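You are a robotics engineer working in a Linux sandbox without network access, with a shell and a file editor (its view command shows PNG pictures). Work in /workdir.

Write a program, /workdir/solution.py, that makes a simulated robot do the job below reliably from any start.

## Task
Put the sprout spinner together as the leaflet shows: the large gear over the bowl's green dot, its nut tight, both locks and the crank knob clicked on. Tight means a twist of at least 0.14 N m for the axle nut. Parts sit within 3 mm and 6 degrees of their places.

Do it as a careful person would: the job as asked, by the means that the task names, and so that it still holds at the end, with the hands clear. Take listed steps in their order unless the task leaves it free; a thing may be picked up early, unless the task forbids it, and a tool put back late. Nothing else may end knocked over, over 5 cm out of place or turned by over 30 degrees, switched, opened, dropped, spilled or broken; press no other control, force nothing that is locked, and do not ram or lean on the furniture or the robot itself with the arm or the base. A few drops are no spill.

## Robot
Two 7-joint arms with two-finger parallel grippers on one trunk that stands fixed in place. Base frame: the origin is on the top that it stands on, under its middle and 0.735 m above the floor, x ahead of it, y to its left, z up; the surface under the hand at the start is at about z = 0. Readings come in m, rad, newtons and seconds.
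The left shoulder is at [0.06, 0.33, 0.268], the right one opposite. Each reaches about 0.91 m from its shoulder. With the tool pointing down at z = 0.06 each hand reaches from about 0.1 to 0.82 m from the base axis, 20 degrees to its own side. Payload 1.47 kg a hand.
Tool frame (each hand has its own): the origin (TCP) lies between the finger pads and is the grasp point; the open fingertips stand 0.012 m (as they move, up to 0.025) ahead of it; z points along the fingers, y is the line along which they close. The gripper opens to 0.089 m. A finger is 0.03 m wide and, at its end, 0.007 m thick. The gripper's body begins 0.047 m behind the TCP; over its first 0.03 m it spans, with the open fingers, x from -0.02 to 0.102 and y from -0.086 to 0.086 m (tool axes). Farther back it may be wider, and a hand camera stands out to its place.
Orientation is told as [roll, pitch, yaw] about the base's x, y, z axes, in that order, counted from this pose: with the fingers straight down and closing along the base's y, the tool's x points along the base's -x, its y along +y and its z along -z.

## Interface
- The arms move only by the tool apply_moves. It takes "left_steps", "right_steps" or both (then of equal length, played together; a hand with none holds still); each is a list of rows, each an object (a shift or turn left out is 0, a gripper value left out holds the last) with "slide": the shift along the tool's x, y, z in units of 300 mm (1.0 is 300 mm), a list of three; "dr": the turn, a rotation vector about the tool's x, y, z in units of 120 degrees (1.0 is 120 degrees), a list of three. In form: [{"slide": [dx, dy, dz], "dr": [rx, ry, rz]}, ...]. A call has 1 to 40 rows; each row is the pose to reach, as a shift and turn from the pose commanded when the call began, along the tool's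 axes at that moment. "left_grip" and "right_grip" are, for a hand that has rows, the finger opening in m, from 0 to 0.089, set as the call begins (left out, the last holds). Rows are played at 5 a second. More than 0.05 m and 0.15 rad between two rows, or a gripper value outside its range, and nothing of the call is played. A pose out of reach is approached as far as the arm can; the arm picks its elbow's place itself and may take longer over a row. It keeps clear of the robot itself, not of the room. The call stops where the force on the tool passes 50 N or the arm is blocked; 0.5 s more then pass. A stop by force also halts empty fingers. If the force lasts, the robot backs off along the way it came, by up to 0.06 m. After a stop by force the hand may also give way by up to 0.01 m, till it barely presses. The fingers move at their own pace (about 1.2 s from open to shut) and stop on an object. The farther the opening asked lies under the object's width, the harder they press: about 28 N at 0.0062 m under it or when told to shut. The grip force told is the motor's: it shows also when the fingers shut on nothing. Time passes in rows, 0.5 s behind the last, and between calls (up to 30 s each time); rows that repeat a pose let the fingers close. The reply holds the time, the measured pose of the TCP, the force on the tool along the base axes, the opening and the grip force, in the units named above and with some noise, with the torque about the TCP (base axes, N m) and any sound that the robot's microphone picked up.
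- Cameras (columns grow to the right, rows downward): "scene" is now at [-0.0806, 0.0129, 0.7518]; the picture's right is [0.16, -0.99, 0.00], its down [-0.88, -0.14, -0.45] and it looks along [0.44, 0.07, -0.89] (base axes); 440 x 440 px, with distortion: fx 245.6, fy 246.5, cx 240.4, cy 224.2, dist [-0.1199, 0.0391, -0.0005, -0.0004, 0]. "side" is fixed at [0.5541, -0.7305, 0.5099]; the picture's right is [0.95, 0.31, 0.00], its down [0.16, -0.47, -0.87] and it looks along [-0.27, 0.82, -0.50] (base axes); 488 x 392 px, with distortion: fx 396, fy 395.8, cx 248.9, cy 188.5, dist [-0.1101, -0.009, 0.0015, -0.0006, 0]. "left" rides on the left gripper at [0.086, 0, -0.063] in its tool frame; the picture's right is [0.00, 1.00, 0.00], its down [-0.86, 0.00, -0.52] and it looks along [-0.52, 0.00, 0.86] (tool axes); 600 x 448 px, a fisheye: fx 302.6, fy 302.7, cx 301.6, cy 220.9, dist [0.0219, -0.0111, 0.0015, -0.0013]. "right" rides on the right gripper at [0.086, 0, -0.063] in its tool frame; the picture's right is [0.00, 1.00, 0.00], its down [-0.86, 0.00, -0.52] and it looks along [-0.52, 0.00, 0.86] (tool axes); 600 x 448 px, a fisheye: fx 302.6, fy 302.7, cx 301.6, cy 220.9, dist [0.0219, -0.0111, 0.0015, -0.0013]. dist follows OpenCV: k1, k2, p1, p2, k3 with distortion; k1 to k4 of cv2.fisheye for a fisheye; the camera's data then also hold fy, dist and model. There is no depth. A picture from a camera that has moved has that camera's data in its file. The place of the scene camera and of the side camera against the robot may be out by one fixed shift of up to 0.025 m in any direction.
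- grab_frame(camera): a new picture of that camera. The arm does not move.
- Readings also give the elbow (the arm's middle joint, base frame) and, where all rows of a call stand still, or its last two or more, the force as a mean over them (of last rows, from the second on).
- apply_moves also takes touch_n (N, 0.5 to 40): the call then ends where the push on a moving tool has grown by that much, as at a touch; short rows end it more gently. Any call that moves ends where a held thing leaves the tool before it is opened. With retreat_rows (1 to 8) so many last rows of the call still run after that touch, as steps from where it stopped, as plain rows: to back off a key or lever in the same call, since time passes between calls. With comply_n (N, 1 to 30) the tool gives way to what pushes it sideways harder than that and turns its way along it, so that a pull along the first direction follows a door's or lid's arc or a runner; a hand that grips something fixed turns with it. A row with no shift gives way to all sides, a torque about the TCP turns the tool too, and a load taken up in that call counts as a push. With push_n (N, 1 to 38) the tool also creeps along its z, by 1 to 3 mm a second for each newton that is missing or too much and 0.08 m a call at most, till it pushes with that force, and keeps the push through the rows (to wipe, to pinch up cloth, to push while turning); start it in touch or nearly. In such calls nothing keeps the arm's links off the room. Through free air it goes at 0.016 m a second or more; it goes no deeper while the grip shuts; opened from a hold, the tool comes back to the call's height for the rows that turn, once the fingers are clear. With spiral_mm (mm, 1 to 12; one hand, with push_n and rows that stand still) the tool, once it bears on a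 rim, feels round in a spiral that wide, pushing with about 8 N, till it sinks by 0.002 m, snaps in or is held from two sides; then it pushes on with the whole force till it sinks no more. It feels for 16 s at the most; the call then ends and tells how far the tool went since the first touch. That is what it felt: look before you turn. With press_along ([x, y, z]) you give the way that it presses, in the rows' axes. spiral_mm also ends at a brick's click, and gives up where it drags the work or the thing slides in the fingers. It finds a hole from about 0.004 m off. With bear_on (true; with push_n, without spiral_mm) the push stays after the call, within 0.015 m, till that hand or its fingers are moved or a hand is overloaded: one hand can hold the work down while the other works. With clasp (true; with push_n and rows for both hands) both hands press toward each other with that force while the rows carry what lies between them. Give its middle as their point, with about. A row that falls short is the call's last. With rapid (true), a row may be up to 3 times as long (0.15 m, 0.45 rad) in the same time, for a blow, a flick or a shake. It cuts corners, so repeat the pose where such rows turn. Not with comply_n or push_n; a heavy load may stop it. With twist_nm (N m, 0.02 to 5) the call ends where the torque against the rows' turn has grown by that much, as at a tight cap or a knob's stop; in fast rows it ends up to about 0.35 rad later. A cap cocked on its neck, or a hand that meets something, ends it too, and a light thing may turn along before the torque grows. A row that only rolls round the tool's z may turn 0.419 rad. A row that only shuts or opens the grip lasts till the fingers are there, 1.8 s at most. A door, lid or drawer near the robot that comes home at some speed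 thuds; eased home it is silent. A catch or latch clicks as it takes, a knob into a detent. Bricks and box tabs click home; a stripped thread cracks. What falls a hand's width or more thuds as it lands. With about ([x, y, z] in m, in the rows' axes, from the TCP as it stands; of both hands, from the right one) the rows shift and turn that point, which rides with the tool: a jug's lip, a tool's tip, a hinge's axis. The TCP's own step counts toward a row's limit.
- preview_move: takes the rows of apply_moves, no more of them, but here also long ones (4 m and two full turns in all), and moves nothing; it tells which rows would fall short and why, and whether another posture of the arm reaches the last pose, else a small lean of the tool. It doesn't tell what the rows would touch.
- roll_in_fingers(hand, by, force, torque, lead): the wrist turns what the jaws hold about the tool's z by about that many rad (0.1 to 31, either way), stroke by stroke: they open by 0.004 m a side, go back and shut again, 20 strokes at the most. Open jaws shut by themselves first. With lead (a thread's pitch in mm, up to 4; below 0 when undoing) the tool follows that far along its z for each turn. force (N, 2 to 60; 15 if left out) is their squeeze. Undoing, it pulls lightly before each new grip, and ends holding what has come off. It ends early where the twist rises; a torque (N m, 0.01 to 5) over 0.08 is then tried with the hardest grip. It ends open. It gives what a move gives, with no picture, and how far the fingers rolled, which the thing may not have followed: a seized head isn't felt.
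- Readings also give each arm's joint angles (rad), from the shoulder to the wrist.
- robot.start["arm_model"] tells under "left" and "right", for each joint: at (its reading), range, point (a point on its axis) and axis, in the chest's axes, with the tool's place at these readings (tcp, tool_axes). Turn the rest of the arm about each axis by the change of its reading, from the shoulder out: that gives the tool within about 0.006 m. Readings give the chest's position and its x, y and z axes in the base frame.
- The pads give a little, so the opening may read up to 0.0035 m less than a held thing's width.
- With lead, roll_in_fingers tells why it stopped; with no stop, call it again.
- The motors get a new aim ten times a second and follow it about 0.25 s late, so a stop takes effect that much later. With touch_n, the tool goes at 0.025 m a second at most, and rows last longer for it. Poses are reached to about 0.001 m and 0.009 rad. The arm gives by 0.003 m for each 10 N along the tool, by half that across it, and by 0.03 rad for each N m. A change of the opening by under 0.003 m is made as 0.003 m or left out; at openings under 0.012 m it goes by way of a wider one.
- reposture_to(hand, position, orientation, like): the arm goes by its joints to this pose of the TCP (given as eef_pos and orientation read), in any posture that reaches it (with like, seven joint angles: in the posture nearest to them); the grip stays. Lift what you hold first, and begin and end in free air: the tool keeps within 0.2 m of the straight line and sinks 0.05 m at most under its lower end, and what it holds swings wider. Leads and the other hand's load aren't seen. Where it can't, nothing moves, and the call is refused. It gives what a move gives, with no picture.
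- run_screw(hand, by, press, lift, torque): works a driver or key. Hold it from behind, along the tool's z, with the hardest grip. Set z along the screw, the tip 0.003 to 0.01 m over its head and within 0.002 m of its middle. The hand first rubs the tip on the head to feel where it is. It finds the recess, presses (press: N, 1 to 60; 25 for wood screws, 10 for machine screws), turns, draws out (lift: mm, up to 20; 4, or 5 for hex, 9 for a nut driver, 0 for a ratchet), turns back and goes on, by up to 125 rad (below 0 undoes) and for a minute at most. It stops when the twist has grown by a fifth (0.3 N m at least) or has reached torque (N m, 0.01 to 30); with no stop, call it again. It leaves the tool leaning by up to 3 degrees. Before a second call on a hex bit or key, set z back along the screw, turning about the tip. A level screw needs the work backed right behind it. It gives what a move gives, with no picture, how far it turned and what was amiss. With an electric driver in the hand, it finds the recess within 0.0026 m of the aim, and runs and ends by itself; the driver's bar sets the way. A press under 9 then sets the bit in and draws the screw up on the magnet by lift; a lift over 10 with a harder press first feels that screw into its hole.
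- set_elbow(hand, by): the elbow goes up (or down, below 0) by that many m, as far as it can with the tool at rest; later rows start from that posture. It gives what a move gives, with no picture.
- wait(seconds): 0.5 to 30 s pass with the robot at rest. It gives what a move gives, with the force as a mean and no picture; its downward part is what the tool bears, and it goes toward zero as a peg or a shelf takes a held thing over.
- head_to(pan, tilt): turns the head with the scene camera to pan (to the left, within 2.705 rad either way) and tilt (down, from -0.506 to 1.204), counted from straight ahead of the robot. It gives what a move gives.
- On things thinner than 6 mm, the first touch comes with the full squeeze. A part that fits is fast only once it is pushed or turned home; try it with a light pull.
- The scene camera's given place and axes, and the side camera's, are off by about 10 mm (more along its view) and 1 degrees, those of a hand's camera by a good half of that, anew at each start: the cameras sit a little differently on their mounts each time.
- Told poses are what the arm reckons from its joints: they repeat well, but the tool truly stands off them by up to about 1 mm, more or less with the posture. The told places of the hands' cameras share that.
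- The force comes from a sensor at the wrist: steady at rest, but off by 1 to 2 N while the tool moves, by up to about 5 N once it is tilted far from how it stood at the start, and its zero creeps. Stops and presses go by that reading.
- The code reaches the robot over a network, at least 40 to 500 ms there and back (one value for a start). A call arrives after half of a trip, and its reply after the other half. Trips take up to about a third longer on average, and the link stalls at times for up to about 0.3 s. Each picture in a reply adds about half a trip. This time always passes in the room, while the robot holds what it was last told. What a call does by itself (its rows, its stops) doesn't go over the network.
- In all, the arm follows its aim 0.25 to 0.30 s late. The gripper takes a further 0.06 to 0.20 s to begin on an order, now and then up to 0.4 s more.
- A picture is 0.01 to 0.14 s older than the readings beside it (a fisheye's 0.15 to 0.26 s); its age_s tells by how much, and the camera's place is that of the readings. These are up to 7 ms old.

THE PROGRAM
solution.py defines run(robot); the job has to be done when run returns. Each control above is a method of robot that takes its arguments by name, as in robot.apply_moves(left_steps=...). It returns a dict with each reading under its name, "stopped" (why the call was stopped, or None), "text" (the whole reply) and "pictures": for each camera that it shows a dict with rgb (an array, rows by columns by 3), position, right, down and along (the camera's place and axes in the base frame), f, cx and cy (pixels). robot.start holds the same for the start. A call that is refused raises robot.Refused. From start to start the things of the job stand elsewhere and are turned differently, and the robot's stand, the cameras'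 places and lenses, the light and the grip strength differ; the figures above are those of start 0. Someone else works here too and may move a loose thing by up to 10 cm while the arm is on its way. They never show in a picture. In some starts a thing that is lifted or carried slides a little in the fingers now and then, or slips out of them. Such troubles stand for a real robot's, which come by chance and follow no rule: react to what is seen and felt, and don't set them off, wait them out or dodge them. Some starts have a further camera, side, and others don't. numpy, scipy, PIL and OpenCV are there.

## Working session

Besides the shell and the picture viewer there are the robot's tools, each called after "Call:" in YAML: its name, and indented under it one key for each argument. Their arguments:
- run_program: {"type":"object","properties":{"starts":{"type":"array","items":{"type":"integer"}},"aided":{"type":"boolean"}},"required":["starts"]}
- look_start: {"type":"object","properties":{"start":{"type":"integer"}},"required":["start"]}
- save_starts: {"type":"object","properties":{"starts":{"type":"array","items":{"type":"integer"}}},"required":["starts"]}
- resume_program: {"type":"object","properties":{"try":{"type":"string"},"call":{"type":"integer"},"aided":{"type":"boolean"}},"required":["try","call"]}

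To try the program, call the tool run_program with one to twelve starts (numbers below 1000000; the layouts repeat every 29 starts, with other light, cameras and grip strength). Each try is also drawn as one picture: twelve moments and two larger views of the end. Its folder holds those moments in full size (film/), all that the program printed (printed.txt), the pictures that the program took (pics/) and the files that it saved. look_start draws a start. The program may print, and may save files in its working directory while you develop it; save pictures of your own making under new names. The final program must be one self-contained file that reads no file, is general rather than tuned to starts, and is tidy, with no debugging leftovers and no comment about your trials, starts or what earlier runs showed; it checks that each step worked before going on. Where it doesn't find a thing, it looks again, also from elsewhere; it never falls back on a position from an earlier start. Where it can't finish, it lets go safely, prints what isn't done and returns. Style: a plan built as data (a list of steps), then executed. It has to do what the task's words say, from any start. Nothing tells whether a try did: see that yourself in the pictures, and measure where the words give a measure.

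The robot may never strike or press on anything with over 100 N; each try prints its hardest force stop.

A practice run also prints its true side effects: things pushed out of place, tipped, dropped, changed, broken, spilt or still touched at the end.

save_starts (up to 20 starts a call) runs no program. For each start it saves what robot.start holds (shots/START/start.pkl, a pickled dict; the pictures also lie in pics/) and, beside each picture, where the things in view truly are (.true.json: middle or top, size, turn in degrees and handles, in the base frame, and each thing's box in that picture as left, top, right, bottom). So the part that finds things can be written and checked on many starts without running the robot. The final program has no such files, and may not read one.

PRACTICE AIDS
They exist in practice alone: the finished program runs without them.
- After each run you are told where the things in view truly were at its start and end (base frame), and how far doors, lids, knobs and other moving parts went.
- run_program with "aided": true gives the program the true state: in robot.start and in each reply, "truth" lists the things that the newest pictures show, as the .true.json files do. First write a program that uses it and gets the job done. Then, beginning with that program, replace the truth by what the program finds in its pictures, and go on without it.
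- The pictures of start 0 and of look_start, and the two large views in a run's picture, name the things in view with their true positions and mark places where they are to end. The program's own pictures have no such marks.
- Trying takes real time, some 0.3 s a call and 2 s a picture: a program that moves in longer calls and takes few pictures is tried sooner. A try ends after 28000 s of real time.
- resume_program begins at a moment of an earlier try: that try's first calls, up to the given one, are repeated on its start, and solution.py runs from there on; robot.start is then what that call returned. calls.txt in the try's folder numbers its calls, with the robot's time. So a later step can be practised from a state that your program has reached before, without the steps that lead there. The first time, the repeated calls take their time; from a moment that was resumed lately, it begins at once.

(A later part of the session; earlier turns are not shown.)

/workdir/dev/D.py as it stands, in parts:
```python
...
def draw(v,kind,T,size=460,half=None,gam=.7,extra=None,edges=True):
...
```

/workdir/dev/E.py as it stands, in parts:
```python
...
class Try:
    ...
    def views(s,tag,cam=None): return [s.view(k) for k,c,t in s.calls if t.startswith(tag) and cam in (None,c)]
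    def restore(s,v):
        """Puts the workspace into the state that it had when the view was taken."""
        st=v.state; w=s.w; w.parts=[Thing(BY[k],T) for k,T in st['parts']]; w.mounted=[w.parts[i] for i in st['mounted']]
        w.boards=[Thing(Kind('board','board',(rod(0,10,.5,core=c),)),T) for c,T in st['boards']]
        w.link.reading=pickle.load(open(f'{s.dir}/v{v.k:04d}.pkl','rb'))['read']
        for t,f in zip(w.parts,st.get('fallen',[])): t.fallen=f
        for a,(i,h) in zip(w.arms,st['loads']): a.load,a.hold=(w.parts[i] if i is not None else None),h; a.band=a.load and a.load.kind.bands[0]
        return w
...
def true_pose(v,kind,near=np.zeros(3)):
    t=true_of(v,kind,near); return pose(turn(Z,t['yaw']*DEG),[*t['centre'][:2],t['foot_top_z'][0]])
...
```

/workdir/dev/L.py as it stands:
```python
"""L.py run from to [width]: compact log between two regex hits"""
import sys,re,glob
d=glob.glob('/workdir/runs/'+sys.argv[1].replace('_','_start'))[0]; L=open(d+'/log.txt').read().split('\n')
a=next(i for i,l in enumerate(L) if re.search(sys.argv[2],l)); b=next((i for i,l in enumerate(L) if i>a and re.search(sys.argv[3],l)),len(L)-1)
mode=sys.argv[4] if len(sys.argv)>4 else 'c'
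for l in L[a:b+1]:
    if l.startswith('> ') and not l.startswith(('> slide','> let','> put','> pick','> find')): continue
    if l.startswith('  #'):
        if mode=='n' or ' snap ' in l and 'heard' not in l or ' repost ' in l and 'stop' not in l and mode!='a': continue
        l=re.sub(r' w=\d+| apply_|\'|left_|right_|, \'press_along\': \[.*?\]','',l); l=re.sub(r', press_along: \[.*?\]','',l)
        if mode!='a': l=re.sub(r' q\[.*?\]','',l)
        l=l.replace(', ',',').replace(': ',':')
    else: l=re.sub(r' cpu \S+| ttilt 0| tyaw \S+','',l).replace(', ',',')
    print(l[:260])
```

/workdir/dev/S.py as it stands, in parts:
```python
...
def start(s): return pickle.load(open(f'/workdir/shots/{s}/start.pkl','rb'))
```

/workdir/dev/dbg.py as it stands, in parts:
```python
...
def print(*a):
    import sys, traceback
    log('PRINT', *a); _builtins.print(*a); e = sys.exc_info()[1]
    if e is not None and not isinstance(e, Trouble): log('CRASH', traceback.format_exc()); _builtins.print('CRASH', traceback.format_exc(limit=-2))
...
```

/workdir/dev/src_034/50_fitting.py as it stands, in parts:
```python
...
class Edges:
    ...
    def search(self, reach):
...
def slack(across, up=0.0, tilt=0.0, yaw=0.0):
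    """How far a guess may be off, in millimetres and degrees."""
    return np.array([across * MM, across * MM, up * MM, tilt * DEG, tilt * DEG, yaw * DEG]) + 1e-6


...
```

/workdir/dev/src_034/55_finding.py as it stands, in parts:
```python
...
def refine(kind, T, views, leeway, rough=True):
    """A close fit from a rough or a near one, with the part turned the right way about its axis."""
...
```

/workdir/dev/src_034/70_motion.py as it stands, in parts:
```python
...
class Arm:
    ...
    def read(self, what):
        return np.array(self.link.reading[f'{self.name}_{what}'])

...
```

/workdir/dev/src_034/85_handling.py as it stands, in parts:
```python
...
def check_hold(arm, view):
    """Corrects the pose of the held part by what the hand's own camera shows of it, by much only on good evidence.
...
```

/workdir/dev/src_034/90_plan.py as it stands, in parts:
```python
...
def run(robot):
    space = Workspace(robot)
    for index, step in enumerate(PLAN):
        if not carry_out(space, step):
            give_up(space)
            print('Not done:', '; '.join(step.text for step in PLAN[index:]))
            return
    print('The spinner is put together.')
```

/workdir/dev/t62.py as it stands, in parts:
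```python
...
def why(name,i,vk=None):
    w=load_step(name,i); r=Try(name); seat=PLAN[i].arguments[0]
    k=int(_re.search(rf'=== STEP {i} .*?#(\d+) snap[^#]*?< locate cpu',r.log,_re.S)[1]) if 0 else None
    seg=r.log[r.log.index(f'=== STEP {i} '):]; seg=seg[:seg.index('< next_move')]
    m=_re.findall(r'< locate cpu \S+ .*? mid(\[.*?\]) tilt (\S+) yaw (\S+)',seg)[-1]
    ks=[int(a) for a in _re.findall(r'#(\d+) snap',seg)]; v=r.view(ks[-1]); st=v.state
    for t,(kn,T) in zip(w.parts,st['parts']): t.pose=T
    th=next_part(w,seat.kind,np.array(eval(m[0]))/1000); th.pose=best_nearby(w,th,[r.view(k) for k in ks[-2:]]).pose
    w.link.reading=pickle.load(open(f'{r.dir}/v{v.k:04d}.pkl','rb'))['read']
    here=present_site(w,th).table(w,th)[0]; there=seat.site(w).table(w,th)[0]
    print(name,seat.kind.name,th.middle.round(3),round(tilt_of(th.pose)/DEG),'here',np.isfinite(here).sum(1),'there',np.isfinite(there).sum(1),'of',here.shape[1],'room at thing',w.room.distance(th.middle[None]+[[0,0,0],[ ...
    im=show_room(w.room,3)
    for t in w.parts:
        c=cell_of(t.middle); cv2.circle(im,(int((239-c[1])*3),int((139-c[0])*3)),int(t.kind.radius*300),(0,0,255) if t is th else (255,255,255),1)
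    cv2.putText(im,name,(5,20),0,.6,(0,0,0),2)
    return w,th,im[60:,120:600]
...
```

```bash
cd /workdir; cat dev/src/55_finding.py; grep -n "CRANK\|LARGE_GEAR\|marks" dev/src/*.py | grep -v "^dev/src/55" | cut -c1-170
```

```text
# ---------------------------------------------------------------- finding parts

SEARCH_CELL = 0.004
BOARD_TOP = 0.01
BOARD = Kind('board', 'board', (rod(0, BOARD_TOP / MM, 0.5, core=(135, 150)),))


def search_grid(low, high, z):
    xs, ys = (np.arange(a, b, SEARCH_CELL) for a, b in zip(low[:2], high[:2]))
    return np.stack(np.broadcast_arrays(xs[:, None], ys, z), -1)


def mean_over(image, shape):
    return cv2.filter2D(image, -1, shape / shape.sum(), borderType=cv2.BORDER_CONSTANT)


def disk_mean(image, inner, outer):
    """The mean of a map on the search grid over a ring round each cell."""
    steps = np.arange(-math.ceil(outer / SEARCH_CELL), math.ceil(outer / SEARCH_CELL) + 1) * SEARCH_CELL
    radii = np.hypot(steps[:, None], steps)
    return mean_over(image, (radii >= inner) & (radii <= outer))


def sightings(kind, views, low, high, height=None):
    """Places that show a patch of the part's colour and size on bare table, as (likeness, place), the best first."""
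    grid = search_grid(low, high, height or (0.015 if kind.height < 0.05 else 0.8 * kind.height))
    outside = kind.extent + 3 * MM if kind.small else kind.radius + 0.01
    total, weights = 0, 0
    for view in views:
        uv = view.project(grid)
        visible = sample(view.seen, uv)
        own, bare = (sample(view.colour(name), uv) * visible for name in (kind.colour, 'bare'))
        seen = disk_mean(visible, 0, 0.85 * kind.radius)
        seen_around = disk_mean(visible, outside, outside + 0.012) + 1e-3
        inside = disk_mean(own, 0, 0.85 * kind.radius) / np.maximum(seen, 0.5)
        own, bare = (disk_mean(share, outside, outside + 0.012) / seen_around for share in (own, bare))
        weight = seen * (0.4 / length(grid - view.eye)) ** 4
        total += weight * inside * (1 - own) * (0.15 + 0.85 * bare ** 2)
        weights += weight
    likeness = ndimage.gaussian_filter(total / (weights + 0.05), 0.7)
    peaks = (likeness == ndimage.maximum_filter(likeness, round(2 * kind.extent / SEARCH_CELL))) & (likeness > 0.03)
    return sorted(zip(likeness[peaks], grid[peaks]), key=lambda sighting: -sighting[0])


def find_boards(views, low, high):
    """The boards that parts are laid out on: rectangles of their size with much of their colour and little wood."""
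    grid = search_grid(low, high, BOARD_TOP)
    total, weights = 0, 0.02
    for view in views:
        uv = view.project(grid)
        weight = sample(view.seen, uv) * (0.4 / length(grid - view.eye)) ** 4
        total, weights = total + weight * sample(view.colour('board') - view.colour('wood'), uv), weights + weight
    yaws, around = circle(180) / 2, search_grid([-0.204] * 2, [0.205] * 2, 0)
    shapes = [ramp(board_distance([Thing(BOARD, spin(Z, yaw))], around), SEARCH_CELL / 2, -SEARCH_CELL / 2)
              for yaw in yaws]
    likeness = np.array([np.float32(mean_over(total / weights, shape)) for shape in shapes])
    peaks = (likeness.max(0) == ndimage.maximum_filter(likeness.max(0), len(around))) & (likeness.max(0) > 0.3)
    return [Thing(BOARD, pose(turn(Z, yaw), place * [1, 1, 0]))
            for yaw, place in zip(yaws[likeness.argmax(0)[peaks]], grid[peaks])]


def board_distance(boards, places):
    """How far places lie outside the nearest board; less than zero on one."""
    distance = np.full(np.shape(places)[:-1], np.inf)
    for board in boards:
        beyond = abs(carry(inverse(board.pose), places)[..., :2]) - np.array(board.kind.solids[0].core) * MM
        distance = np.minimum(distance, length(np.maximum(beyond, 0)) + np.minimum(beyond.max(-1), 0))
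    return distance


def ground_at(boards, places):
    return BOARD_TOP * (board_distance(boards, places) < 0)


def resting_pose(kind, R, place, ground):
    """The part, turned by R, with its middle over the place and its lowest point on the ground."""
    T = pose(R, place - R @ kind.middle)
    return shift(Z * (ground - Thing(kind, T).bottom)) @ T


def attitude(tilt, azimuth):
    return turn(Z, azimuth) @ turn(Y, tilt)


def implausibility(kind, T, boards):
    """From 0 to 1: how far a pose is from lying on the table, on a board, or over the edge of one."""
    skin = carry(T, kind.skin[:, :3])
    outside = board_distance(boards, skin)
    sunk = (BOARD_TOP * (outside < -4 * MM) - skin[:, 2]).max()
    afloat = (skin[:, 2] - BOARD_TOP * (outside < 4 * MM)).min()
    leaning = abs(tilt_of(T) / DEG - np.abs([0, 180, *kind.lying])).min()
    propped = math.asin(BOARD_TOP / kind.extent) / DEG * (abs(outside).min() < 4 * MM)
    return max(ramp(sunk, 1 * MM, 3.5 * MM), ramp(afloat, 1.5 * MM, 7 * MM), 0.7 * ramp(leaning - propped, 8, 20))


def coverage(kind, T, view):
    """The share of a part's outline that is filled with its colour."""
    shape = view.silhouette(kind.solids, T) * view.seen
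    return (view.colour(kind.colour) * shape).sum() / (shape.sum() + 30)


def refine(kind, T, views, leeway, rough=True):
    """A close fit from a rough or a near one, with the part turned the right way about its axis."""
    if kind.eared and rough:
        T = turned_to_ears(kind, T, views)
    if kind is not LARGE_GEAR:
        T = fit(kind, T, views, leeway, (8, 6, 4) if rough and not kind.small else (4, 4)).pose
    if kind.teeth:
        T = scan(kind, T @ spin(Z, circle(5) / kind.teeth), views, 0.8 * MM, 3)
    found = fit(kind, T, views, leeway, (3, *FINE))
    if kind.marks:
        found.pose = turned_to_marks(kind, found.pose, views)
    found.quality *= 0.5 + 0.5 * ramp(max(coverage(kind, found.pose, view) for view in views), 0.2, 0.6)
    found.quality *= ramp(found.share_seen, 0.1, 0.6)
    return found


def rough_poses(kind, place, views, boards):
    """The likeliest poses of a part near a place, for each way in which it might lie, and whether it leans."""
    step = (1.2 if kind.small else 2.5) * MM

    def best(tilts, azimuths, ground):
        return scan(kind, [resting_pose(kind, attitude(tilt * DEG, azimuth), place, ground)
                           for tilt in tilts for azimuth in azimuths], views, step)

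    if kind is BOWL:
        yield best([0], [0], 0), False
        return
    by_edge = abs(board_distance(boards, place)) < kind.extent + 0.012
    for ground in (0, BOARD_TOP) if by_edge else (ground_at(boards, place),):
        level = [best([tilt], [0], ground) for tilt in (0, 180)]
        for tilt in kind.lying:
            lying = best([tilt], circle(24), ground)
            level += [lying, best([tilt], [angle_about(Z, -X, axis_of(lying))], ground)]
        yield from itertools.product(level, (False, True))
    if by_edge and kind.small:
        yield from ((best(tilts, circle(12), 0), True) for tilts in ((25, 45), (135, 155), (75,), (105,)))
    elif by_edge:
        away = circle(24)[np.argmax(board_distance(boards, place + 0.01 * heading(circle(24))))]
        yield from ((best([math.degrees(BOARD_TOP / (span * kind.radius))], [away], 0), True) for span in (1.1, 1.7))


def recognise(kind, place, views, boards):
    """The best fit of a part near a place. Its quality also counts how well the part would be supported."""
    fits = []
    for guess, leaning in rough_poses(kind, place, views, boards):
        fits.append(refine(kind, guess, views, slack(3, 3 * leaning, 10 * leaning, 10)))
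        fits[-1].quality *= (1 - 0.12 * leaning) * (1 - 0.4 * implausibility(kind, fits[-1].pose, boards))
    return max(fits, key=lambda found: found.quality)


def recognise_aloft(kind, centre, views):
    """The best fit of a part that may lie in any way in or on the spinner, from two views or more."""
    seen = [sighting for height in np.arange(0.04, 0.135, 0.006)
            for sighting in sightings(kind, views, centre - 0.12, centre + 0.12, height)[:1]]
    seen.sort(key=lambda sighting: -sighting[0])
    places = [place for _, place in (seen[:2] if kind.small else seen[:8:3])]
    tilts = [0, 45, 135, 180, *kind.lying] if kind.small else [0, 12, 25, 40]
    guesses = [scan(kind, [shift(place) @ pose(attitude(tilt * DEG, azimuth)) @ shift(-kind.middle)
                           for azimuth in circle(16 if tilt % 180 else 1)], views, (1.2 if kind.small else 2.5) * MM)
               for place in places for tilt in tilts]
    return max([refine(kind, guess, views, slack(3, 5, 12, 10)) for guess in guesses] + [Fit(pose())],
               key=lambda found: found.quality)


def hole_evidence(kind, T, views):
    """Above zero where the ends in view show the bore at the part's foot, below zero where at its top."""
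    evidence = 0
    for view, (end, outward) in itertools.product(views, ((0, -1), (kind.height, 1))):
        facing = outward * unit(carry(inverse(T), view.eye) - end * Z)[2]
        rings = [carry(T, end * Z + radius * heading(circle(16))) for radius in (1.5 * MM, 3 * MM, 6.3 * MM)]
        if facing > 0.45 and view.sees(rings[2]).all():
            light = np.log(sample(view.smooth, view.project(np.array(rings)))[..., 0] + 8)
            darker = np.median(light[2]) - np.percentile(light[:2], 30)
            evidence -= outward * facing * np.clip(darker / 0.25 - 1, -1, 1)
    return evidence


def turned_over(kind, T):
    """The pose with the part end for end in about the same outline, which is that of its teeth if it has any."""
    middle = Z * np.mean(kind.solids[0].z) * MM if kind.teeth else kind.middle
    return T @ about(middle, spin(X, math.pi))


def pin_evidence(kind, T, views):
    """Above zero where the crank pin shows if the pose has it on top, and does not if the pose has it underneath.

    A gear that stands on its teeth needs no such test, since its hub is then part of its outline.
    """
    if abs(T[2, 2]) < 0.5:
        return 1
    *foot, radius = np.array(kind.marks[0]) * MM
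    spots = carry((T if T[2, 2] > 0 else turned_over(kind, T)) @ spin(Z, circle(kind.teeth)), foot)
    evidence = [sum(spot_evidence(view, kind.colour, spot, radius) for view in views) for spot in spots]
    return np.sign(T[2, 2]) * ((max(evidence) - np.median(evidence)) / 0.42 - 1)
dev/src/30_parts.py:50:    It is held by the first of its `bands` if that can be done. `marks` are spots of another colour (x, y, z, radius)
dev/src/30_parts.py:60:    marks: tuple = ()
dev/src/30_parts.py:110:CRANK = (25, 0)
dev/src/30_parts.py:126:           metal=(rod(4, 17.5, 5, at=AXLE), rod(17.5, 29, 3.4, at=AXLE)), marks=((*AXLE, 19, 4.5),), eared=True)
dev/src/30_parts.py:133:LARGE_GEAR = Kind('large gear', 'orange', (rod(0, 8, 37), rod(8, 14, 11)),
dev/src/30_parts.py:137:                  metal=(rod(8, 21, 3, at=CRANK),), marks=((*CRANK, 10, 2.8), (*CRANK, 21, 3)))
dev/src/30_parts.py:143:PARTS = (BOWL, BASKET, LID, LARGE_GEAR, DISC, SMALL_GEAR, LOCK, LOCK, NUT, KNOB)
dev/src/50_fitting.py:171:    """The turns of a part that look alike but for its marks, and how well the marks show for each."""
dev/src/50_fitting.py:174:                                  for view in views for mark in np.array(kind.marks) * MM) for option in options])
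dev/src/50_fitting.py:177:def turned_to_marks(kind, T, views):
dev/src/50_fitting.py:178:    """The pose turned to where its marks show best or, if they are underneath, to where they have most room."""
dev/src/50_fitting.py:180:    heights = carry(options, np.array(kind.marks[0][:3]) * MM)[:, 2]
dev/src/75_grips.py:35:    leans = np.r_[leans, leans + 180] if kind is LARGE_GEAR else leans
dev/src/75_grips.py:44:    if kind is LARGE_GEAR:
dev/src/75_grips.py:125:            if thing.kind is LARGE_GEAR:  # Held with its pin toward a pad, it comes on with the pin to one side.
dev/src/80_looking.py:7:END_TESTS = {LOCK: hole_evidence, LARGE_GEAR: pin_evidence}
dev/src/80_looking.py:260:            thing.pose = turned_to_marks(kind, over, showing) if kind.marks else over
dev/src/85_handling.py:32:        return meshed(T, space.mounted_part(SMALL_GEAR).pose) if self.kind is LARGE_GEAR else T
dev/src/85_handling.py:42:    phase = (yaw_of(small) - toward) * SMALL_GEAR.teeth + (yaw_of(large) - toward - math.pi) * LARGE_GEAR.teeth
dev/src/85_handling.py:43:    return large @ spin(Z, wrap(math.pi - phase) / LARGE_GEAR.teeth)
dev/src/85_handling.py:122:    if kind not in (LID, LARGE_GEAR):
dev/src/85_handling.py:124:    cramping = 4 * ramp(frames[:, 0, 0], -0.4, -0.85) * (kind is LARGE_GEAR)
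dev/src/85_handling.py:235:    gear, views = space.mounted_part(LARGE_GEAR), []
dev/src/85_handling.py:237:        pin = carry(gear.pose, np.r_[CRANK, 21] * MM)
dev/src/85_handling.py:240:        found = refine(LARGE_GEAR, gear.pose, views, slack(1, 0.5, 0.5, 5), rough=False)
dev/src/85_handling.py:245:        second, best = np.sort(mark_evidence(LARGE_GEAR, found.pose, views)[1])[-2:]
dev/src/85_handling.py:429:    if dragged and seat.host is not LARGE_GEAR:
dev/src/90_plan.py:29:    fitting('large gear onto the axle', LARGE_GEAR, LID, AXLE, (135, 115, 90), rest, sweep=8),
dev/src/90_plan.py:31:    fitting('click the knob onto the crank pin', KNOB, LARGE_GEAR, CRANK, (155, 111, 99.5), click, travel=1.5),
```

```bash
cd /workdir; cat dev/resume.py; cat dev/t142.py; cat dev/t140.py; cat dev/t41.py; cat dev/dbg.py
```

```text
RESUME = ('/workdir/runs/032_start150/step13.pkl', 13, 16)
from E import *
def lean(G): return int(round(math.atan2(-(G[:3,2]@np.cross(G[:3,1],Z)),-G[2,2])/DEG))
k=LARGE_GEAR; b=k.bands[0]; G,HC=grips(k,b); L=np.array([lean(g) for g in G]); print(b.shut,b.ajar,fingertip(b.shut),fingertip(b.ajar))
for g,h,l in zip(G,HC,L):
    if 0<=l<60:
        c=carry(g,np.array([[s*.015,0,fingertip(b.shut)] for s in (-1,1)])); print(l,'corners',(c[:,[0,2]]*1000).round(1).tolist(),'hold %.2f'%h)
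seat=[s for s in PLAN if s.text.startswith('large gear')][0].arguments[0]
for nm in ['028_%d'%n for n in range(116,128)]+['029_%d'%n for n in range(128,140)]:
    w=load_step(nm,9); t=[t for t in w.loose if t.kind is k][0]; log=open(glob.glob('/workdir/runs/'+nm.replace('_','_start'))[0]+'/log.txt').read()
    m=_re.search(r'< locate.*? large gear mid\[(.*?)\] tilt (\S+)',log) if 0 else None
    here=present_site(w,t).table(w,t)[0]; there=seat.site(w).table(w,t)[0]
    out=[]
    for l in (0,7,15,22,30,37):
        s=abs(abs(L)-l)<2; out.append(f'{l}:{(here+there+HC)[:,s].min():.1f}({here[:,s].min():.1f},{there[:,s].min():.1f})')
    print(nm,(t.middle*1000).round(),'tilt %.0f'%(tilt_of(t.pose)/DEG),' '.join(out))
import re,glob,collections
import numpy as np
N=collections.Counter(); DR=collections.Counter(); SL=collections.defaultdict(list)
for f in sorted(glob.glob('/workdir/runs/02[3-9]_*/log.txt')+glob.glob('/workdir/runs/03[1-3]_*/log.txt')):
    t=open(f).read(); nm=f.split('/')[-2].replace('start','')
    for m in re.finditer(r'< next_move (?:cpu \S+ )?(.*?)\n> pick_up (\S+(?: gear| disc)?) (.*?)(?=< next_move|=== STEP|\Z)',t,re.S):
        g,k,b=m[1],m[2],m[3]
        if '< pick_up' not in b: continue
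        N[k]+=1; drop='slipped' in b
        DR[k]+=drop
        ch=re.search(r'< check_hold.*?change \[(.*?)\]',b); c=[float(x) for x in ch[1].split(',')] if ch else None
        if drop or (c and (abs(c[2])>1.8 or abs(c[0])>2.5)): SL[k].append(f"{nm} {g[:26]} {'DROP' if drop else ''} {c if c and not drop else ''}")
for k in N:
    print(k,N[k],'drops',DR[k]); [print('    ',s) for s in SL[k]]
exec(open('/workdir/dev/S.py').read())
from mock import Mock
import warnings; warnings.simplefilter('ignore')
import traceback
G=globals(); QMAX=[0]
BYNAME={k.name:k for k in PARTS}
class M(Mock):
    def apply_moves(s,**k):
        r=Mock.apply_moves(s,**k); r['stopped']=None
        for h in s.c:
            if k.get(h+'_grip')==0: r[h+'_finger_gap']=s.width
        return r
    def reposture_to(s,**k): QMAX[0]=max(QMAX[0],k['like'][0]); r=Mock.reposture_to(s,**k); r['stopped']=None; return r
    def grab_frame(s,camera): return Mock.grab_frame(s,camera)
class _U(pickle.Unpickler):
    def persistent_load(s,i): return None if i=='robot' else next(k for k in (*PARTS,POLE,FLANGE,BOARD) if k.name==i)
    def find_class(s,m,n): return G[n] if n in ('Workspace','Link','Arm','Chain','Camera','Thing','Kind','Solid','Room','View','Band') else super().find_class(m,n)
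def world(n,i=3):
    import glob
    d=sorted(glob.glob(f'/workdir/runs/*_start{n}/step{i}.pkl'))[-1]; w=_U(open(d,'rb')).load()
    w.failures=0; w.room.rough=False; w.keep_out=np.array([[*a.base[:2],z,.084] for a in w.arms for z in np.linspace(.054,.268,7)]); [(setattr(a,'dead_ends',[]),setattr(a,'engaged',False)) for a in w.arms]; w.room.field=(ndimage.distance_transform_edt(w.room.heights[...,None]<=np.arange(0,TALLEST+.2,CELL))-.5)*CELL
    st=pickle.load(open(os.path.dirname(d).replace('033_','032_')+'/start.pkl','rb')); m=M(G,st); m.r={k:v for k,v in w.link.reading.items() if k!='pictures'}; w.link.robot=m
    for a in w.arms: a.camera.offset=np.zeros(3)
    w.setbacks=[]
    return m,w
def world0(n):
    d=pickle.load(open(f'/tmp/world_{n}.pkl','rb')); m=M(G,d['st']); w=Workspace(m)
    w.parts=[Thing(BYNAME[k],T) for k,T in d['parts']]; w.boards=[Thing(Kind('board','board',(rod(0,10,.5,core=c),)),T) for c,T in d['boards']]
    w.room=Room.__new__(Room); w.room.rough=False; w.room.heights,w.room.table=d['heights'],d['table']
    w.room.field=(ndimage.distance_transform_edt(d['heights'][...,None]<=np.arange(0,TALLEST+.2,CELL))-.5)*CELL
    w.mounted=[next(t for t in w.parts if t.kind is BOWL)]
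    return m,w
class FV:
    def __init__(s,arm): s.eye=place_of(arm.tool@arm.lens)
Workspace.snap=lambda w,arm: FV(arm)
def view_of(space,thing,view): return view
def locate(space,thing):
    if getattr(thing,'after',None) is not None: thing.pose,thing.after=thing.after,None
    if getattr(thing,'put',0): thing.pose=shift(Z*(ground_at(space.boards,thing.middle)-thing.bottom))@thing.pose
    look_twice(space,thing)
pd=put_down
def put_down(space,arm,site): arm.load.put=1; arm.load.after=site.after; pd(space,arm,site)
def fit(kind,T,*a,**k): return Fit(T,.5,1)
def slide_on(arm,seat,target): arm.go(target@inverse(arm.hold)); return True
def secure(space): pass
def refine(kind,T,*a,**k): return Fit(T,.5,1)
def mark_evidence(*a): return None,np.array([0,1,3.])
def inspect(space,thing,seat): look_twice(space,thing); return True
def lean(kind,G): return f'{math.atan2(-(G[:3,2]@np.cross(G[:3,1],Z)),-G[2,2])/DEG:.0f}'
nm=next_move
def next_move(space,thing,seat):
    t0=time.time(); arm,band,tool,site=nm(space,thing,seat); space.link.robot.width=band.shut; g=inverse(thing.pose)@tool; k=thing.kind
    c=carry(inverse(g),np.array([*band.at,np.mean(band.z)])*MM)
    OUT.append(f"{k.name[:5]}:{arm.name[0]}{'*'*k.bands.index(band)} a{lean(k,g)} u{c[0]*1000:.0f} d{(fingertip(band.shut)-c[2])*1000:.0f} t{tilt_of(tool@spin(X,math.pi))/DEG:.0f}"+('' if site is seat else f' RELAY{tilt_of(site.pose)/DEG:.0f}')+(f' [{time.time()-t0:.0f}s]' if time.time()-t0>3 else ''))
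    return arm,band,tool,site
tr=Workspace.travel
def travel(s,arm,target,then=()):
    try: tr(s,arm,target,then)
    except Trouble as e:
        goal=arm.chain.posture(target)
        if goal is not None and os.environ.get('V'):
            print('travel failed',e,OUT[-1:],'load',arm.load and arm.load.kind.name,arm.q.round(2),goal.round(2),'ends',s.posture_clearance(arm,np.array([arm.q,goal])))
            print('  routes',np.array([s.route_clearance(arm,st)*1000 for st in arm.routes(goal)]).round().astype(int))
        raise
Workspace.travel=travel
if __name__=='__main__':
  for n in map(int,sys.argv[1:]):
    m,w=world(n); OUT=[]; t0=time.time()
    for t in w.parts:
        if os.environ.get('FLIP') and t.kind in (SMALL_GEAR,LARGE_GEAR):
            t.pose=resting_pose(t.kind,attitude((180 if t.kind.small else -168.5)*DEG,n),t.middle*[1,1,0],ground_at(w.boards,t.middle))
    for step in [s for s in PLAN if s.action is mount]:
        seat=copy.copy(step.arguments[0]); up=seat.finish is screw_tight
        for w.failures in range(5):
            try:
                fin=seat.finish; s2=Seat(seat.kind,seat.host,seat.at,seat.heights,rest,seat.sweep,seat.travel)
                object.__setattr__(s2,'site',seat.site); mount(w,s2); break
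            except Trouble as e:
                OUT.append(f'!!{e}'); recover(w)
        else: break
    print(n,f'sim {m.r["time"]:.0f} cpu {time.time()-t0:.0f}',' | '.join(OUT), 'setbacks',len(w.setbacks))
    try: withdraw(w); print('   pin',round(yaw_of(w.mounted_part(LARGE_GEAR).pose)/DEG),'max q1 %.2f'%QMAX[0],[place_of(a.tool).round(2) for a in w.arms])
    except Exception as e: print('   withdraw',e)
    QMAX[0]=0
# ---- practice only: tracing
_R = None
_NAMES = {'bowl': 'spinner bowl', 'basket': 'spinner basket', 'drive disc': 'drive disc', 'lid': 'spinner lid', 'small gear': 'small gear',
          'large gear': 'large gear', 'lock': 'lid lock', 'nut': 'axle nut', 'knob': 'black crank knob'}
_truth = {}
def _vs(thing, T=None):
    T = thing.pose if T is None else T
    mid = carry(T, thing.kind.middle); s = f'{thing.kind.name} mid{np.round(mid * 1000, 1).tolist()} tilt {tilt_of(T) / DEG:.1f} yaw {yaw_of(T) / DEG:.1f}'
    c = [t for t in _truth.get('t', []) if t['name'].startswith(_NAMES.get(thing.kind.name, '?'))]
    if c:
        t = min(c, key=lambda t: length(np.array(t.get('centre', t.get('middle', [9, 9, 9]))) - mid))
        if 'centre' in t: s += f" ERR{np.round((carry(T, Z * (thing.kind.skin[:, 2].max() / 2)) - t['centre']) * 1000, 1).tolist()} ttilt {t.get('tilt', 0)} tyaw {t.get('yaw')}"
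    return s
def _trace(name, after=None, owner=None):
    f = getattr(owner, name) if owner else globals()[name]
    def g(*a, **k):
        old = _R.tag; _R.tag = name if not owner else old; t0 = _time.process_time()
        if not owner: log(f'> {name}', *[x.kind.name for x in a if hasattr(x, 'kind')], *[x.name for x in a if isinstance(x, Arm)])
        try: r = f(*a, **k)
        except Trouble as e:
            log(f'< {name} TROUBLE {e}'); raise
        finally: _R.tag = old
        if after: log(f'< {name} cpu {_time.process_time() - t0:.1f}', after(r, *a, **k))
        return r
    g.__name__ = name
    if owner: setattr(owner, name, g)
    else: globals()[name] = g
    return g
def _grip(r, space, thing, seat):
    arm, band, tool, site = r; g = inverse(thing.pose) @ tool; k = thing.kind
    c = carry(inverse(g), np.array([*band.at, np.mean(band.z)]) * MM)
    return (f"{arm.name} {'SPARE ' * k.bands.index(band)}a{math.atan2(-(g[:3, 2] @ np.cross(g[:3, 1], Z)), -g[2, 2]) / DEG:.0f} u{c[0] * 1000:.0f} d{(fingertip(band.shut) - c[2]) * 1000:.1f} "
            f"t{tilt_of(tool @ spin(X, math.pi)) / DEG:.0f} " + ('SEAT' if site is seat else f'RELAY{tilt_of(site.pose) / DEG:.0f} {np.round(place_of(site.pose), 3).tolist()}'))
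_fits = []
_fit0 = fit
def fit(*a, **k):
    r = _fit0(*a, **k); _fits.append(r); del _fits[:-9]; return r
def _last(): return f'q {_fits[-1].quality:.2f} seen {_fits[-1].share_seen:.2f}'
_refine0 = refine
def refine(kind, T, views, leeway, **k):
    r = _refine0(kind, T, views, leeway, **k)
    if _R.tag in ('inspect', 'find_spinner', 'find_crank_pin') and (_R.tag != 'inspect' or leeway[2] < MM): log(f'   refine q {r.quality:.2f} seen {r.share_seen:.2f}', _vs(Thing(kind, r.pose)))
    return r
_hold0 = check_hold
def check_hold(arm, view):
    h0 = arm.hold; _fits.clear(); _hold0(arm, view); d = untwist(inverse(h0) @ arm.hold)
    log('< check_hold', f'q {_fits[0].quality:.2f} seen {_fits[0].share_seen:.2f} far {max(f.quality for f in _fits[1:]):.2f}', 'change', np.round(np.r_[d[:3] * 1000, d[3:] / DEG], 1).tolist(), _vs(arm.load))
_marks0 = mark_evidence
def mark_evidence(kind, T, views):
    r = _marks0(kind, T, views)
    if _R.tag == 'find_crank_pin': log('   marks', np.round(np.sort(r[1])[-3:], 2).tolist())
    return r
_snap0 = Workspace.snap
def _snap(space, arm):
    _R.state = lambda: {'parts': [(t.kind.name, t.pose) for t in space.parts], 'mounted': [space.parts.index(t) for t in space.mounted],
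                        'boards': [(b.kind.solids[0].core, b.pose) for b in space.boards],
                        'loads': [(space.parts.index(a.load) if a.load else None, a.hold) for a in space.arms],
                        'offsets': [a.camera.offset for a in space.arms], 'fallen': [t.fallen for t in space.parts]}
    return _snap0(space, arm)
Workspace.snap = _snap
_trace('chart_table', lambda r, space: ''.join('\n     ' + _vs(t) for t in space.parts))
_trace('calibrate', lambda r, space, arm, bowl: f'{np.round(untwist(arm.camera.mount) * 1000, 1).tolist()}')
_trace('locate', lambda r, space, thing: _vs(thing))
_trace('best_nearby', lambda r, space, thing, views: f'q {r.quality:.2f} ' + _vs(thing, r.pose))
_trace('next_move', _grip)
_trace('best_slide', lambda r, space, seat: f'{np.round(r * 1000).tolist()}')
_trace('take_hold')
_trace('pick_up', lambda r, space, thing, arm, band, tool: _last() + ' ' + _vs(thing))
_trace('check_spinner', lambda r, space, view: f'{r} ' + _last() + ' ' + _vs(spinner_body(space), _fits[-1].pose))
_trace('find_crank_pin', lambda r, space: _vs(space.mounted_part(LARGE_GEAR)))
_trace('calibrate_cameras', lambda r, space: f'{np.round(space.arms[0].camera.offset * 1000, 2).tolist()}')
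_trace('inspect', lambda r, space, thing, seat: _vs(thing))
_trace('slide_on', lambda r, arm, seat, target: f'{r} short {(arm.load.pose[2, 3] - target[2, 3]) * 1000:.1f} off {np.round(place_of(arm.load.pose - target)[:2] * 1000, 1).tolist()}')
for _n in ('put_down', 'carry_to', 'let_go', 'find_spinner', 'tell_ends_apart', 'photograph_table', 'push_with_fingertips', 'lift_clear', 'give_up', 'recognise_aloft'): _trace(_n)
_trace('travel', owner=Workspace)
_carry_out0 = carry_out
class _P(_pickle.Pickler):
    def persistent_id(self, o):
        if isinstance(o, Kind) and o.name != 'board': return o.name
        if isinstance(o, Recorder): return 'robot'
class _U(_pickle.Unpickler):
    def persistent_load(self, i): return _R if i == 'robot' else next(k for k in (*PARTS, POLE, FLANGE, BOARD) if k.name == i)
    def find_class(self, m, n): return globals()[n] if n in ('Workspace', 'Link', 'Arm', 'Chain', 'Camera', 'Thing', 'Kind', 'Solid', 'Room', 'View', 'Band') else super().find_class(m, n)
def carry_out(space, step):
    i = PLAN.index(step); log(f'=== STEP {i} {step.text} call {_R.n} t={space.link.reading["time"]:.0f}'); _R.tag = step.action.__name__
    if i >= 3:
        try:
            keep = space.overview, space.link.reading, space.room.field
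            space.overview, space.link.reading, space.room.field = [], {k: v for k, v in keep[1].items() if k != 'pictures'}, None
            _P(open(f'step{i}.pkl', 'wb')).dump(space)
        except Exception as e: log('checkpoint failed', e)
        space.overview, space.link.reading, space.room.field = keep
    return _carry_out0(space, step)
def print(*a):
    import sys, traceback
    log('PRINT', *a); _builtins.print(*a); e = sys.exc_info()[1]
    if e is not None and not isinstance(e, Trouble): log('CRASH', traceback.format_exc()); _builtins.print('CRASH', traceback.format_exc(limit=-2))
PLAN = [Step(s.text, globals()[s.action.__name__] if s.action.__name__ != 'g' else s.action, s.arguments) for s in PLAN]
_run0 = run
def run(robot):
    global _R, PLAN
    import sys, types, traceback
    m = types.ModuleType(__name__); m.__dict__.update(globals()); sys.modules.setdefault(__name__, m)
    _R = Recorder(robot); _R.on_truth = lambda t: _truth.update(t=t)
    _pickle.dump(robot.start, open('start.pkl', 'wb'))
    try:
        if 'RESUME' not in globals(): return _run0(_R)
        space = _U(open(RESUME[0], 'rb')).load(); space.link.reading = robot.start; [setattr(a, 'engaged', False) for a in space.arms]
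        space.room.field = (ndimage.distance_transform_edt(space.room.heights[..., None] <= np.arange(0, TALLEST + 0.2, CELL)) - 0.5) * CELL
        for step in PLAN[RESUME[1]:RESUME[2]]:
            if not carry_out(space, step): return print('not done')
    except Exception:
        log(traceback.format_exc()); _builtins.print(traceback.format_exc(limit=-3))
    finally: log(f'=== END t={_R.last["time"]:.0f} wall {_time.time() - _R.t0:.0f}')
```

```bash
cd /workdir/dev; cat > t153.py <<'EOF'
from E import *
ims=[]
for nm in ('029_128','029_130','029_134'):
    t=Try(nm); vs=[v for v in t.views('locate') if v.state and 7>=len(v.state['mounted'])==7][:2]
    for v in vs:
        w=t.restore(v); T=true_pose(v,LARGE_GEAR); T=refine(LARGE_GEAR,T,[v],slack(3,3,10,10)).pose
        ims.append(draw(v,LARGE_GEAR,T,size=420,edges=False,extra=nm))
cv2.imwrite('/workdir/view/m.png',np.vstack([np.hstack(ims[0:3]),np.hstack(ims[3:6])]))
EOF
python t153.py; python t140.py | grep -A22 "^large"; sed -n 150,191p src/50_fitting.py
```

```text
large gear 118 drops 12
     023_10 right a30 u-13 d1.5 t20 SE DROP 
     023_5 right a-38 u13 d1.0 t29 SE DROP 
     024_23 right a-38 u13 d1.0 t28 RE DROP 
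     024_5 right a37 u-13 d1.0 t29 SE DROP 
     024_5 left a-15 u12 d1.5 t15 SEA  [-0.4, -1.8, 6.1, -14.1, 3.1, 0.5]
     026_21 right a-30 u13 d1.5 t25 SE DROP 
     026_21 right a22 u-12 d1.0 t23 SE DROP 
     026_36 right a15 u-12 d1.5 t10 SE  [0.1, -0.1, -2.0, 1.1, 0.5, 0.6]
     027_54 left a30 u-13 d1.5 t21 SEA  [0.2, 0.1, -2.2, 0.5, -0.0, 0.2]
     027_6 right a-23 u12 d1.0 t22 SE  [0.6, -0.8, -2.1, 4.5, 3.6, -0.2]
     028_122 right a-23 u12 d1.0 t22 SE DROP 
     028_125 left a45 u-13 d1.0 t33 SEA DROP 
     028_126 right a30 u-13 d1.5 t21 SE DROP 
     029_130 right a-15 u12 d1.5 t7 SEA DROP 
     031_152 left a135 u11 d3.5 t34 REL  [0.4, 0.2, 2.5, 0.7, -1.4, 0.2]
     031_157 left a52 u-14 d2.0 t52 SEA  [-0.5, -2.3, -4.9, -2.0, 0.5, -0.4]
     031_161 left a-0 u0 d1.0 t0 SEAT DROP 
     032_149 right a-38 u13 d1.0 t30 SE DROP 
     032_149 right a-30 u13 d1.5 t60 SE  [-0.0, -0.0, -2.8, 3.3, 2.6, 0.0]
     032_150 right a45 u-13 d1.0 t45 SE  [-3.0, -0.1, -2.5, 0.0, 1.4, 0.9]
nut 117 drops 1
     024_13 right a-30 u-0 d7.0 t30 RE  [0.4, 0.3, -2.6, 0.0, -0.0, -0.0]
        for view in views:
            edges = Edges(kind, T, view, reach)
            if len(edges.points):
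                shifts = view.project(middle + offsets) - view.project(middle)
                evidence += edges.slid(shifts, max(0.8 * step * view.scale(middle), 1))
                pixels += edges.pixels.sum()
        if evidence.max() / pixels > best.quality:
            best = Fit(shift(offsets[evidence.argmax()]) @ T, evidence.max() / pixels)
    return best.pose


def spot_evidence(view, colour, centre, radius):
    """How much a spot stands out from most of what lies round it, the more so if it is a gap in the given colour."""
    rings = np.array([0.35, 1.9])[:, None, None] * heading(circle(12))[:, :2]
    rings = view.project(centre) + rings * radius * view.scale(centre)
    (inner, outer), (gap, around) = sample(view.smooth, rings), sample(view.colour(colour), rings)
    contrast = np.percentile(length(np.log((inner.mean(0) + 20) / (outer + 20))), 35)
    return view.sees(centre)[0] * (contrast + (1 - gap.mean()) * np.percentile(around, 35))


def mark_evidence(kind, T, views):
    """The turns of a part that look alike but for its marks, and how well the marks show for each."""
    options = T @ spin(Z, circle(kind.teeth or 2))
    return options, np.array([sum(spot_evidence(view, kind.colour, carry(option, mark[:3]), mark[3])
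                                  for view in views for mark in np.array(kind.marks) * MM) for option in options])


def turned_to_marks(kind, T, views):
    """The pose turned to where its marks show best or, if they are underneath, to where they have most room."""
    options, evidence = mark_evidence(kind, T, views)
    heights = carry(options, np.array(kind.marks[0][:3]) * MM)[:, 2]
    return options[(evidence if T[2, 2] > 0 else heights).argmax()]


def turned_to_ears(kind, T, views):
    """The pose turned to where the part's colour juts out beyond its rim, on two opposite sides if both show."""
    points, jutting = carry(T, 0.093 * heading(circle(180)) + Z * kind.rings[0].z * MM), 0
    for view in views:
        colour, seen = (sample(image, view.project(points)) for image in (view.colour(kind.colour), view.seen))
        beside = (np.roll(colour * seen, 7) + np.roll(colour * seen, -7)) / 2
        jutting += seen * (colour * (1.5 - beside) - 0.5)
    return T @ spin(Z, circle(180)[ndimage.gaussian_filter1d(jutting + np.roll(jutting, 90), 2, mode='wrap').argmax()])
```

View /workdir/view/m.png

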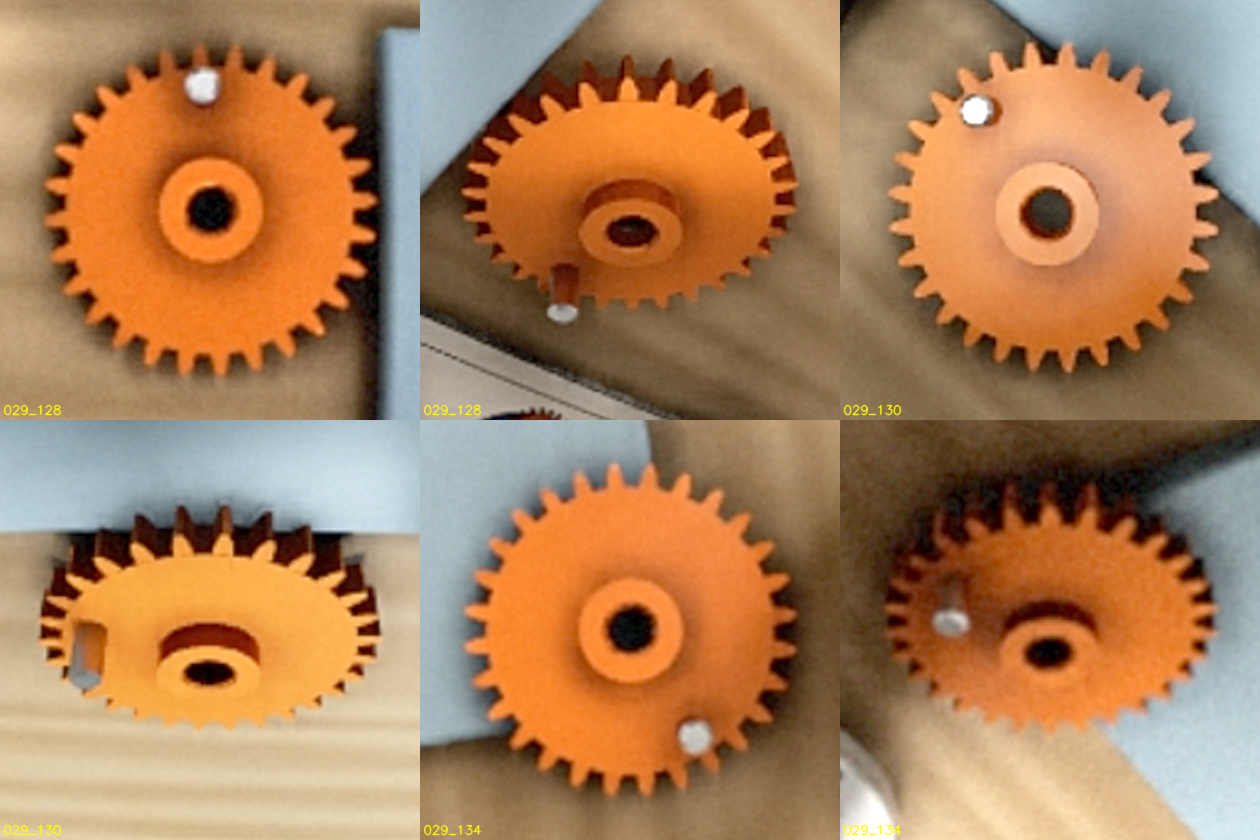

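```bash
cd /workdir/dev; cat > t154.py <<'EOF'
import re,glob,collections
import numpy as np
N=collections.Counter(); EV=collections.Counter(); DR=collections.Counter()
for f in sorted(glob.glob('/workdir/runs/02[3-9]_*/log.txt')+glob.glob('/workdir/runs/03[1-3]_*/log.txt')):
    t=open(f).read(); nm=f.split('/')[-2].replace('start','')
    for blk in t.split('< next_move')[1:]:
        blk=blk.split('=== STEP')[0]
        g=blk.split('\n')[0]; m=re.search(r'> pick_up (\S+(?: gear| disc)?)',blk)
        if not m or '< pick_up cpu' not in blk and 'slipped' not in blk: continue
        k=m[1]; a=abs(int(re.search(r' a(-?\d+)',g)[1])); d=re.search(r' d(\S+)',g)[1]
        key=(k,(a,d) if k=='large gear' else 0); N[key]+=1
        drop='slipped' in blk; DR[key]+=drop
        ch=re.search(r'< check_hold.*?change \[(.*?)\]',blk); c=[float(x) for x in ch[1].split(',')] if ch else None
        EV[key]+=bool(not drop and c and (abs(c[2])>1.8 or abs(c[0])>2.5))
for k in sorted(N): print(k,N[k],'slides',EV[k],'drops',DR[k])
EOF
python t154.py; python L.py 029_134 "STEP 9" "STEP 10" c | cut -c1-220 | head -70
```

```text
('basket', 0) 92 slides 3 drops 2
('drive disc', 0) 93 slides 9 drops 5
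('knob', 0) 92 slides 7 drops 4
('large gear', (0, '1.0')) 14 slides 0 drops 1
('large gear', (0, '2.0')) 5 slides 0 drops 0
('large gear', (8, '1.0')) 1 slides 0 drops 0
('large gear', (15, '1.5')) 13 slides 2 drops 1
('large gear', (22, '1.0')) 2 slides 0 drops 1
('large gear', (23, '1.0')) 6 slides 1 drops 1
('large gear', (30, '1.5')) 19 slides 2 drops 3
('large gear', (37, '1.0')) 9 slides 0 drops 1
('large gear', (38, '1.0')) 27 slides 0 drops 3
('large gear', (45, '0.5')) 1 slides 0 drops 0
('large gear', (45, '1.0')) 6 slides 1 drops 1
('large gear', (52, '2.0')) 3 slides 1 drops 0
('large gear', (53, '2.0')) 1 slides 0 drops 0
('large gear', (135, '3.5')) 3 slides 1 drops 0
('large gear', (135, '5.0')) 1 slides 0 drops 0
('large gear', (135, '5.5')) 1 slides 0 drops 0
('large gear', (173, '4.5')) 1 slides 0 drops 0
('large gear', (180, '5.0')) 1 slides 0 drops 0
('lid', 0) 91 slides 14 drops 3
('lock', 0) 196 slides 4 drops 3
('nut', 0) 116 slides 3 drops 1
('small gear', 0) 86 slides 2 drops 0
=== STEP 9 large gear onto the axle call 262 t=473
< best_nearby q 0.64 large gear mid[202.1,-304.6,17.0] tilt 0.0 yaw 111.7 ERR[0.1,-0.6,-0.5]
< best_nearby q 0.65 large gear mid[202.6,-304.6,17.0] tilt 0.0 yaw 111.8 ERR[0.6,-0.6,-0.5]
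< locate large gear mid[202.6,-304.6,17.0] tilt 0.0 yaw 111.8 ERR[0.6,-0.6,-0.5]
< next_move left a38 u-13 d1.0 t38 SEAT
> pick_up large gear left
  #271 t=493.8 {steps:1,grip:0.0864} p[232.0,-252.3,130.4] F[0.0,-0.1,-0.5] M[0.0,0.03,-0.01] gap 88.8
  #276 t=505.1 {steps:12,touch_n:6} p[208.0,-303.7,44.5] F[0.4,0.0,-1.2] M[0.02,0.2,-0.06] gap 88.8
  #277 t=507.4 {steps:8,touch_n:6} p[200.3,-305.5,35.4] F[0.6,0.1,-0.9] M[0.02,0.18,-0.05] gap 88.8
  #278 t=508.5 {steps:2} p[200.1,-305.3,34.4] F[0.5,-0.1,-0.9] M[0.03,0.17,-0.06] gap 88.8
  #279 t=509.5 {steps:2} p[200.5,-304.3,35.2] F[0.2,0.2,-0.4] M[-0.01,0.1,-0.03] gap 88.8
  #280 t=511.5 {steps:1,grip:0.0} p[200.7,-304.3,35.3] F[0.2,0.1,-0.3] M[0.0,0.11,-0.05] gap 74.4
  #281 t=514.4 {steps:11,touch_n:12} p[200.4,-305.3,84.7] F[0.0,0.2,-1.4] M[-0.02,0.15,-0.04] gap 74.4
< pick_up q 0.66 seen 1.00 large gear mid[200.7,-304.7,66.3] tilt 0.3 yaw 112.0 ERR[-1.3,-0.7,48.8]
< check_hold q 0.56 seen 0.75 far 0.56 change [-0.1,-0.5,-0.7,-0.1,0.0,0.1] large gear mid[266.2,-92.5,141.6] tilt 0.1 yaw 83.5 ERR[-0.8,0.5,-0.9]
< check_spinner True q 0.75 seen 0.17 lid mid[312.8,-87.8,100.1] tilt 0.0 yaw -86.3 ERR[-1.2,0.2,0.1]
> slide_on large gear left
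  #287 t=520.6 {steps:2} p[265.0,-91.0,160.7] F[0.4,0.1,-1.3] M[0.06,0.14,-0.03] gap 74.4
  #288 t=522.4 {steps:5,touch_n:6} p[264.2,-90.5,144.8] F[-0.1,0.3,-0.8] M[0.02,0.05,-0.04] gap 74.4
  #289 t=523.5 {steps:2} p[264.4,-92.5,144.6] F[0.0,0.4,-1.3] M[0.03,0.11,-0.02] gap 74.4
  #290 t=524.6 {steps:2} p[264.6,-91.3,145.9] F[0.4,-0.2,-1.4] M[0.09,0.16,-0.06] gap 74.4
  #291 t=529.2 {steps:32,touch_n:3} p[264.8,-91.1,128.6] F[0.2,-0.1,-1.2] M[0.08,0.12,-0.06] gap 74.4 stopped in row 20 (left hand):the force on the tool changed by as much as was asked; the commanded pose now lies on th
  #292 t=531.0 {steps:6,push_n:2.6} p[264.9,-91.3,120.3] F[0.3,-0.3,-1.1] M[0.11,0.12,-0.07] gap 74.4
  #293 t=532.9 {steps:6,push_n:2.6} p[265.2,-91.5,115.3] F[-0.3,1.9,4.2] M[0.1,0.18,0.0] gap 74.4
  #294 t=534.8 {steps:6,push_n:2.6} p[265.2,-91.5,115.3] F[0.1,0.8,1.8] M[0.08,0.18,-0.01] gap 74.4
< slide_on True short -0.8 off [0.7,0.0]
  #295 t=536.6 {steps:6,push_n:6.6} p[265.2,-91.6,115.3] F[-0.9,2.9,6.7] M[0.16,0.15,-0.01] gap 74.4
> let_go left
  #296 t=538.3 {steps:1,grip:0.0864} p[265.2,-91.4,115.2] F[0.4,0.1,-1.1] M[0.06,0.16,-0.03] gap 86.4
  #297 t=541.8 {steps:14,touch_n:12} p[302.0,-104.8,163.3] F[0.4,-0.2,-0.6] M[0.07,0.12,-0.06] gap 86.4
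  #298 t=542.7 {steps:1,grip:0.0888} p[301.9,-104.9,163.3] F[0.4,-0.1,-0.7] M[0.07,0.14,-0.05] gap 86.4
   refine q 0.67 seen 1.00 large gear mid[266.6,-91.9,96.3] tilt 0.2 yaw 82.5 ERR[-0.3,0.1,-1.2]
< inspect large gear mid[265.2,-91.1,97.0] tilt 0.0 yaw 82.5 ERR[-1.8,0.9,-0.5]
=== STEP 10 screw the nut tight call 302 t=546
```

```bash
cd /workdir/dev; cat > t155.py <<'EOF'
from E import *
import os
np.set_printoptions(precision=3,suppress=True,linewidth=200)
for d in sorted(glob.glob('/workdir/runs/02[3-9]_*')+glob.glob('/workdir/runs/03[1-3]_*')):
    if not os.path.exists(d+'/log.txt'): continue
    t=open(d+'/log.txt').read(); nm=d.split('/')[-1].replace('start','')
    for m in _re.finditer(r'PRINT .*?: the (.*?) slipped out',t):
        k=m[1]; before=t[:m.start()]; after=t[m.end():]
        mv=_re.findall(r'#(\d+) t=(\S+) (.*?) p\[(.*?)\].*?gap (\S+)',before)[-2:]
        tp=before.rfind('grip:0.0}'); tpick=float(_re.findall(r't=(\S+)',before[:tp])[-1])
        ncalls=len(_re.findall(r'#\d+ t=',before[tp:]))
        loc=_re.search(r'< locate (?:cpu \S+ )?'+k+r' mid(\[.*?\]) tilt (\S+)',after)
        nxt=after.split('=== STEP')[0]
        print(nm,k,f'{float(mv[-1][1])-tpick:.0f}s/{ncalls}',[x[3] for x in mv],mv[-1][2][:22],'->',loc and (loc[1],loc[2]),'troubles',nxt.count('PRINT'),'DONE' if 'put together' in t else 'FAIL')
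EOF
python t155.py | cut -c1-230
```

```text
Traceback (most recent call last):
  File "/workdir/dev/t155.py", line 7, in <module>
    for m in _re.finditer(r'PRINT .*?: the (.*?) slipped out',t):
             ^^^
NameError: name '_re' is not defined. Did you mean: 're'?
```

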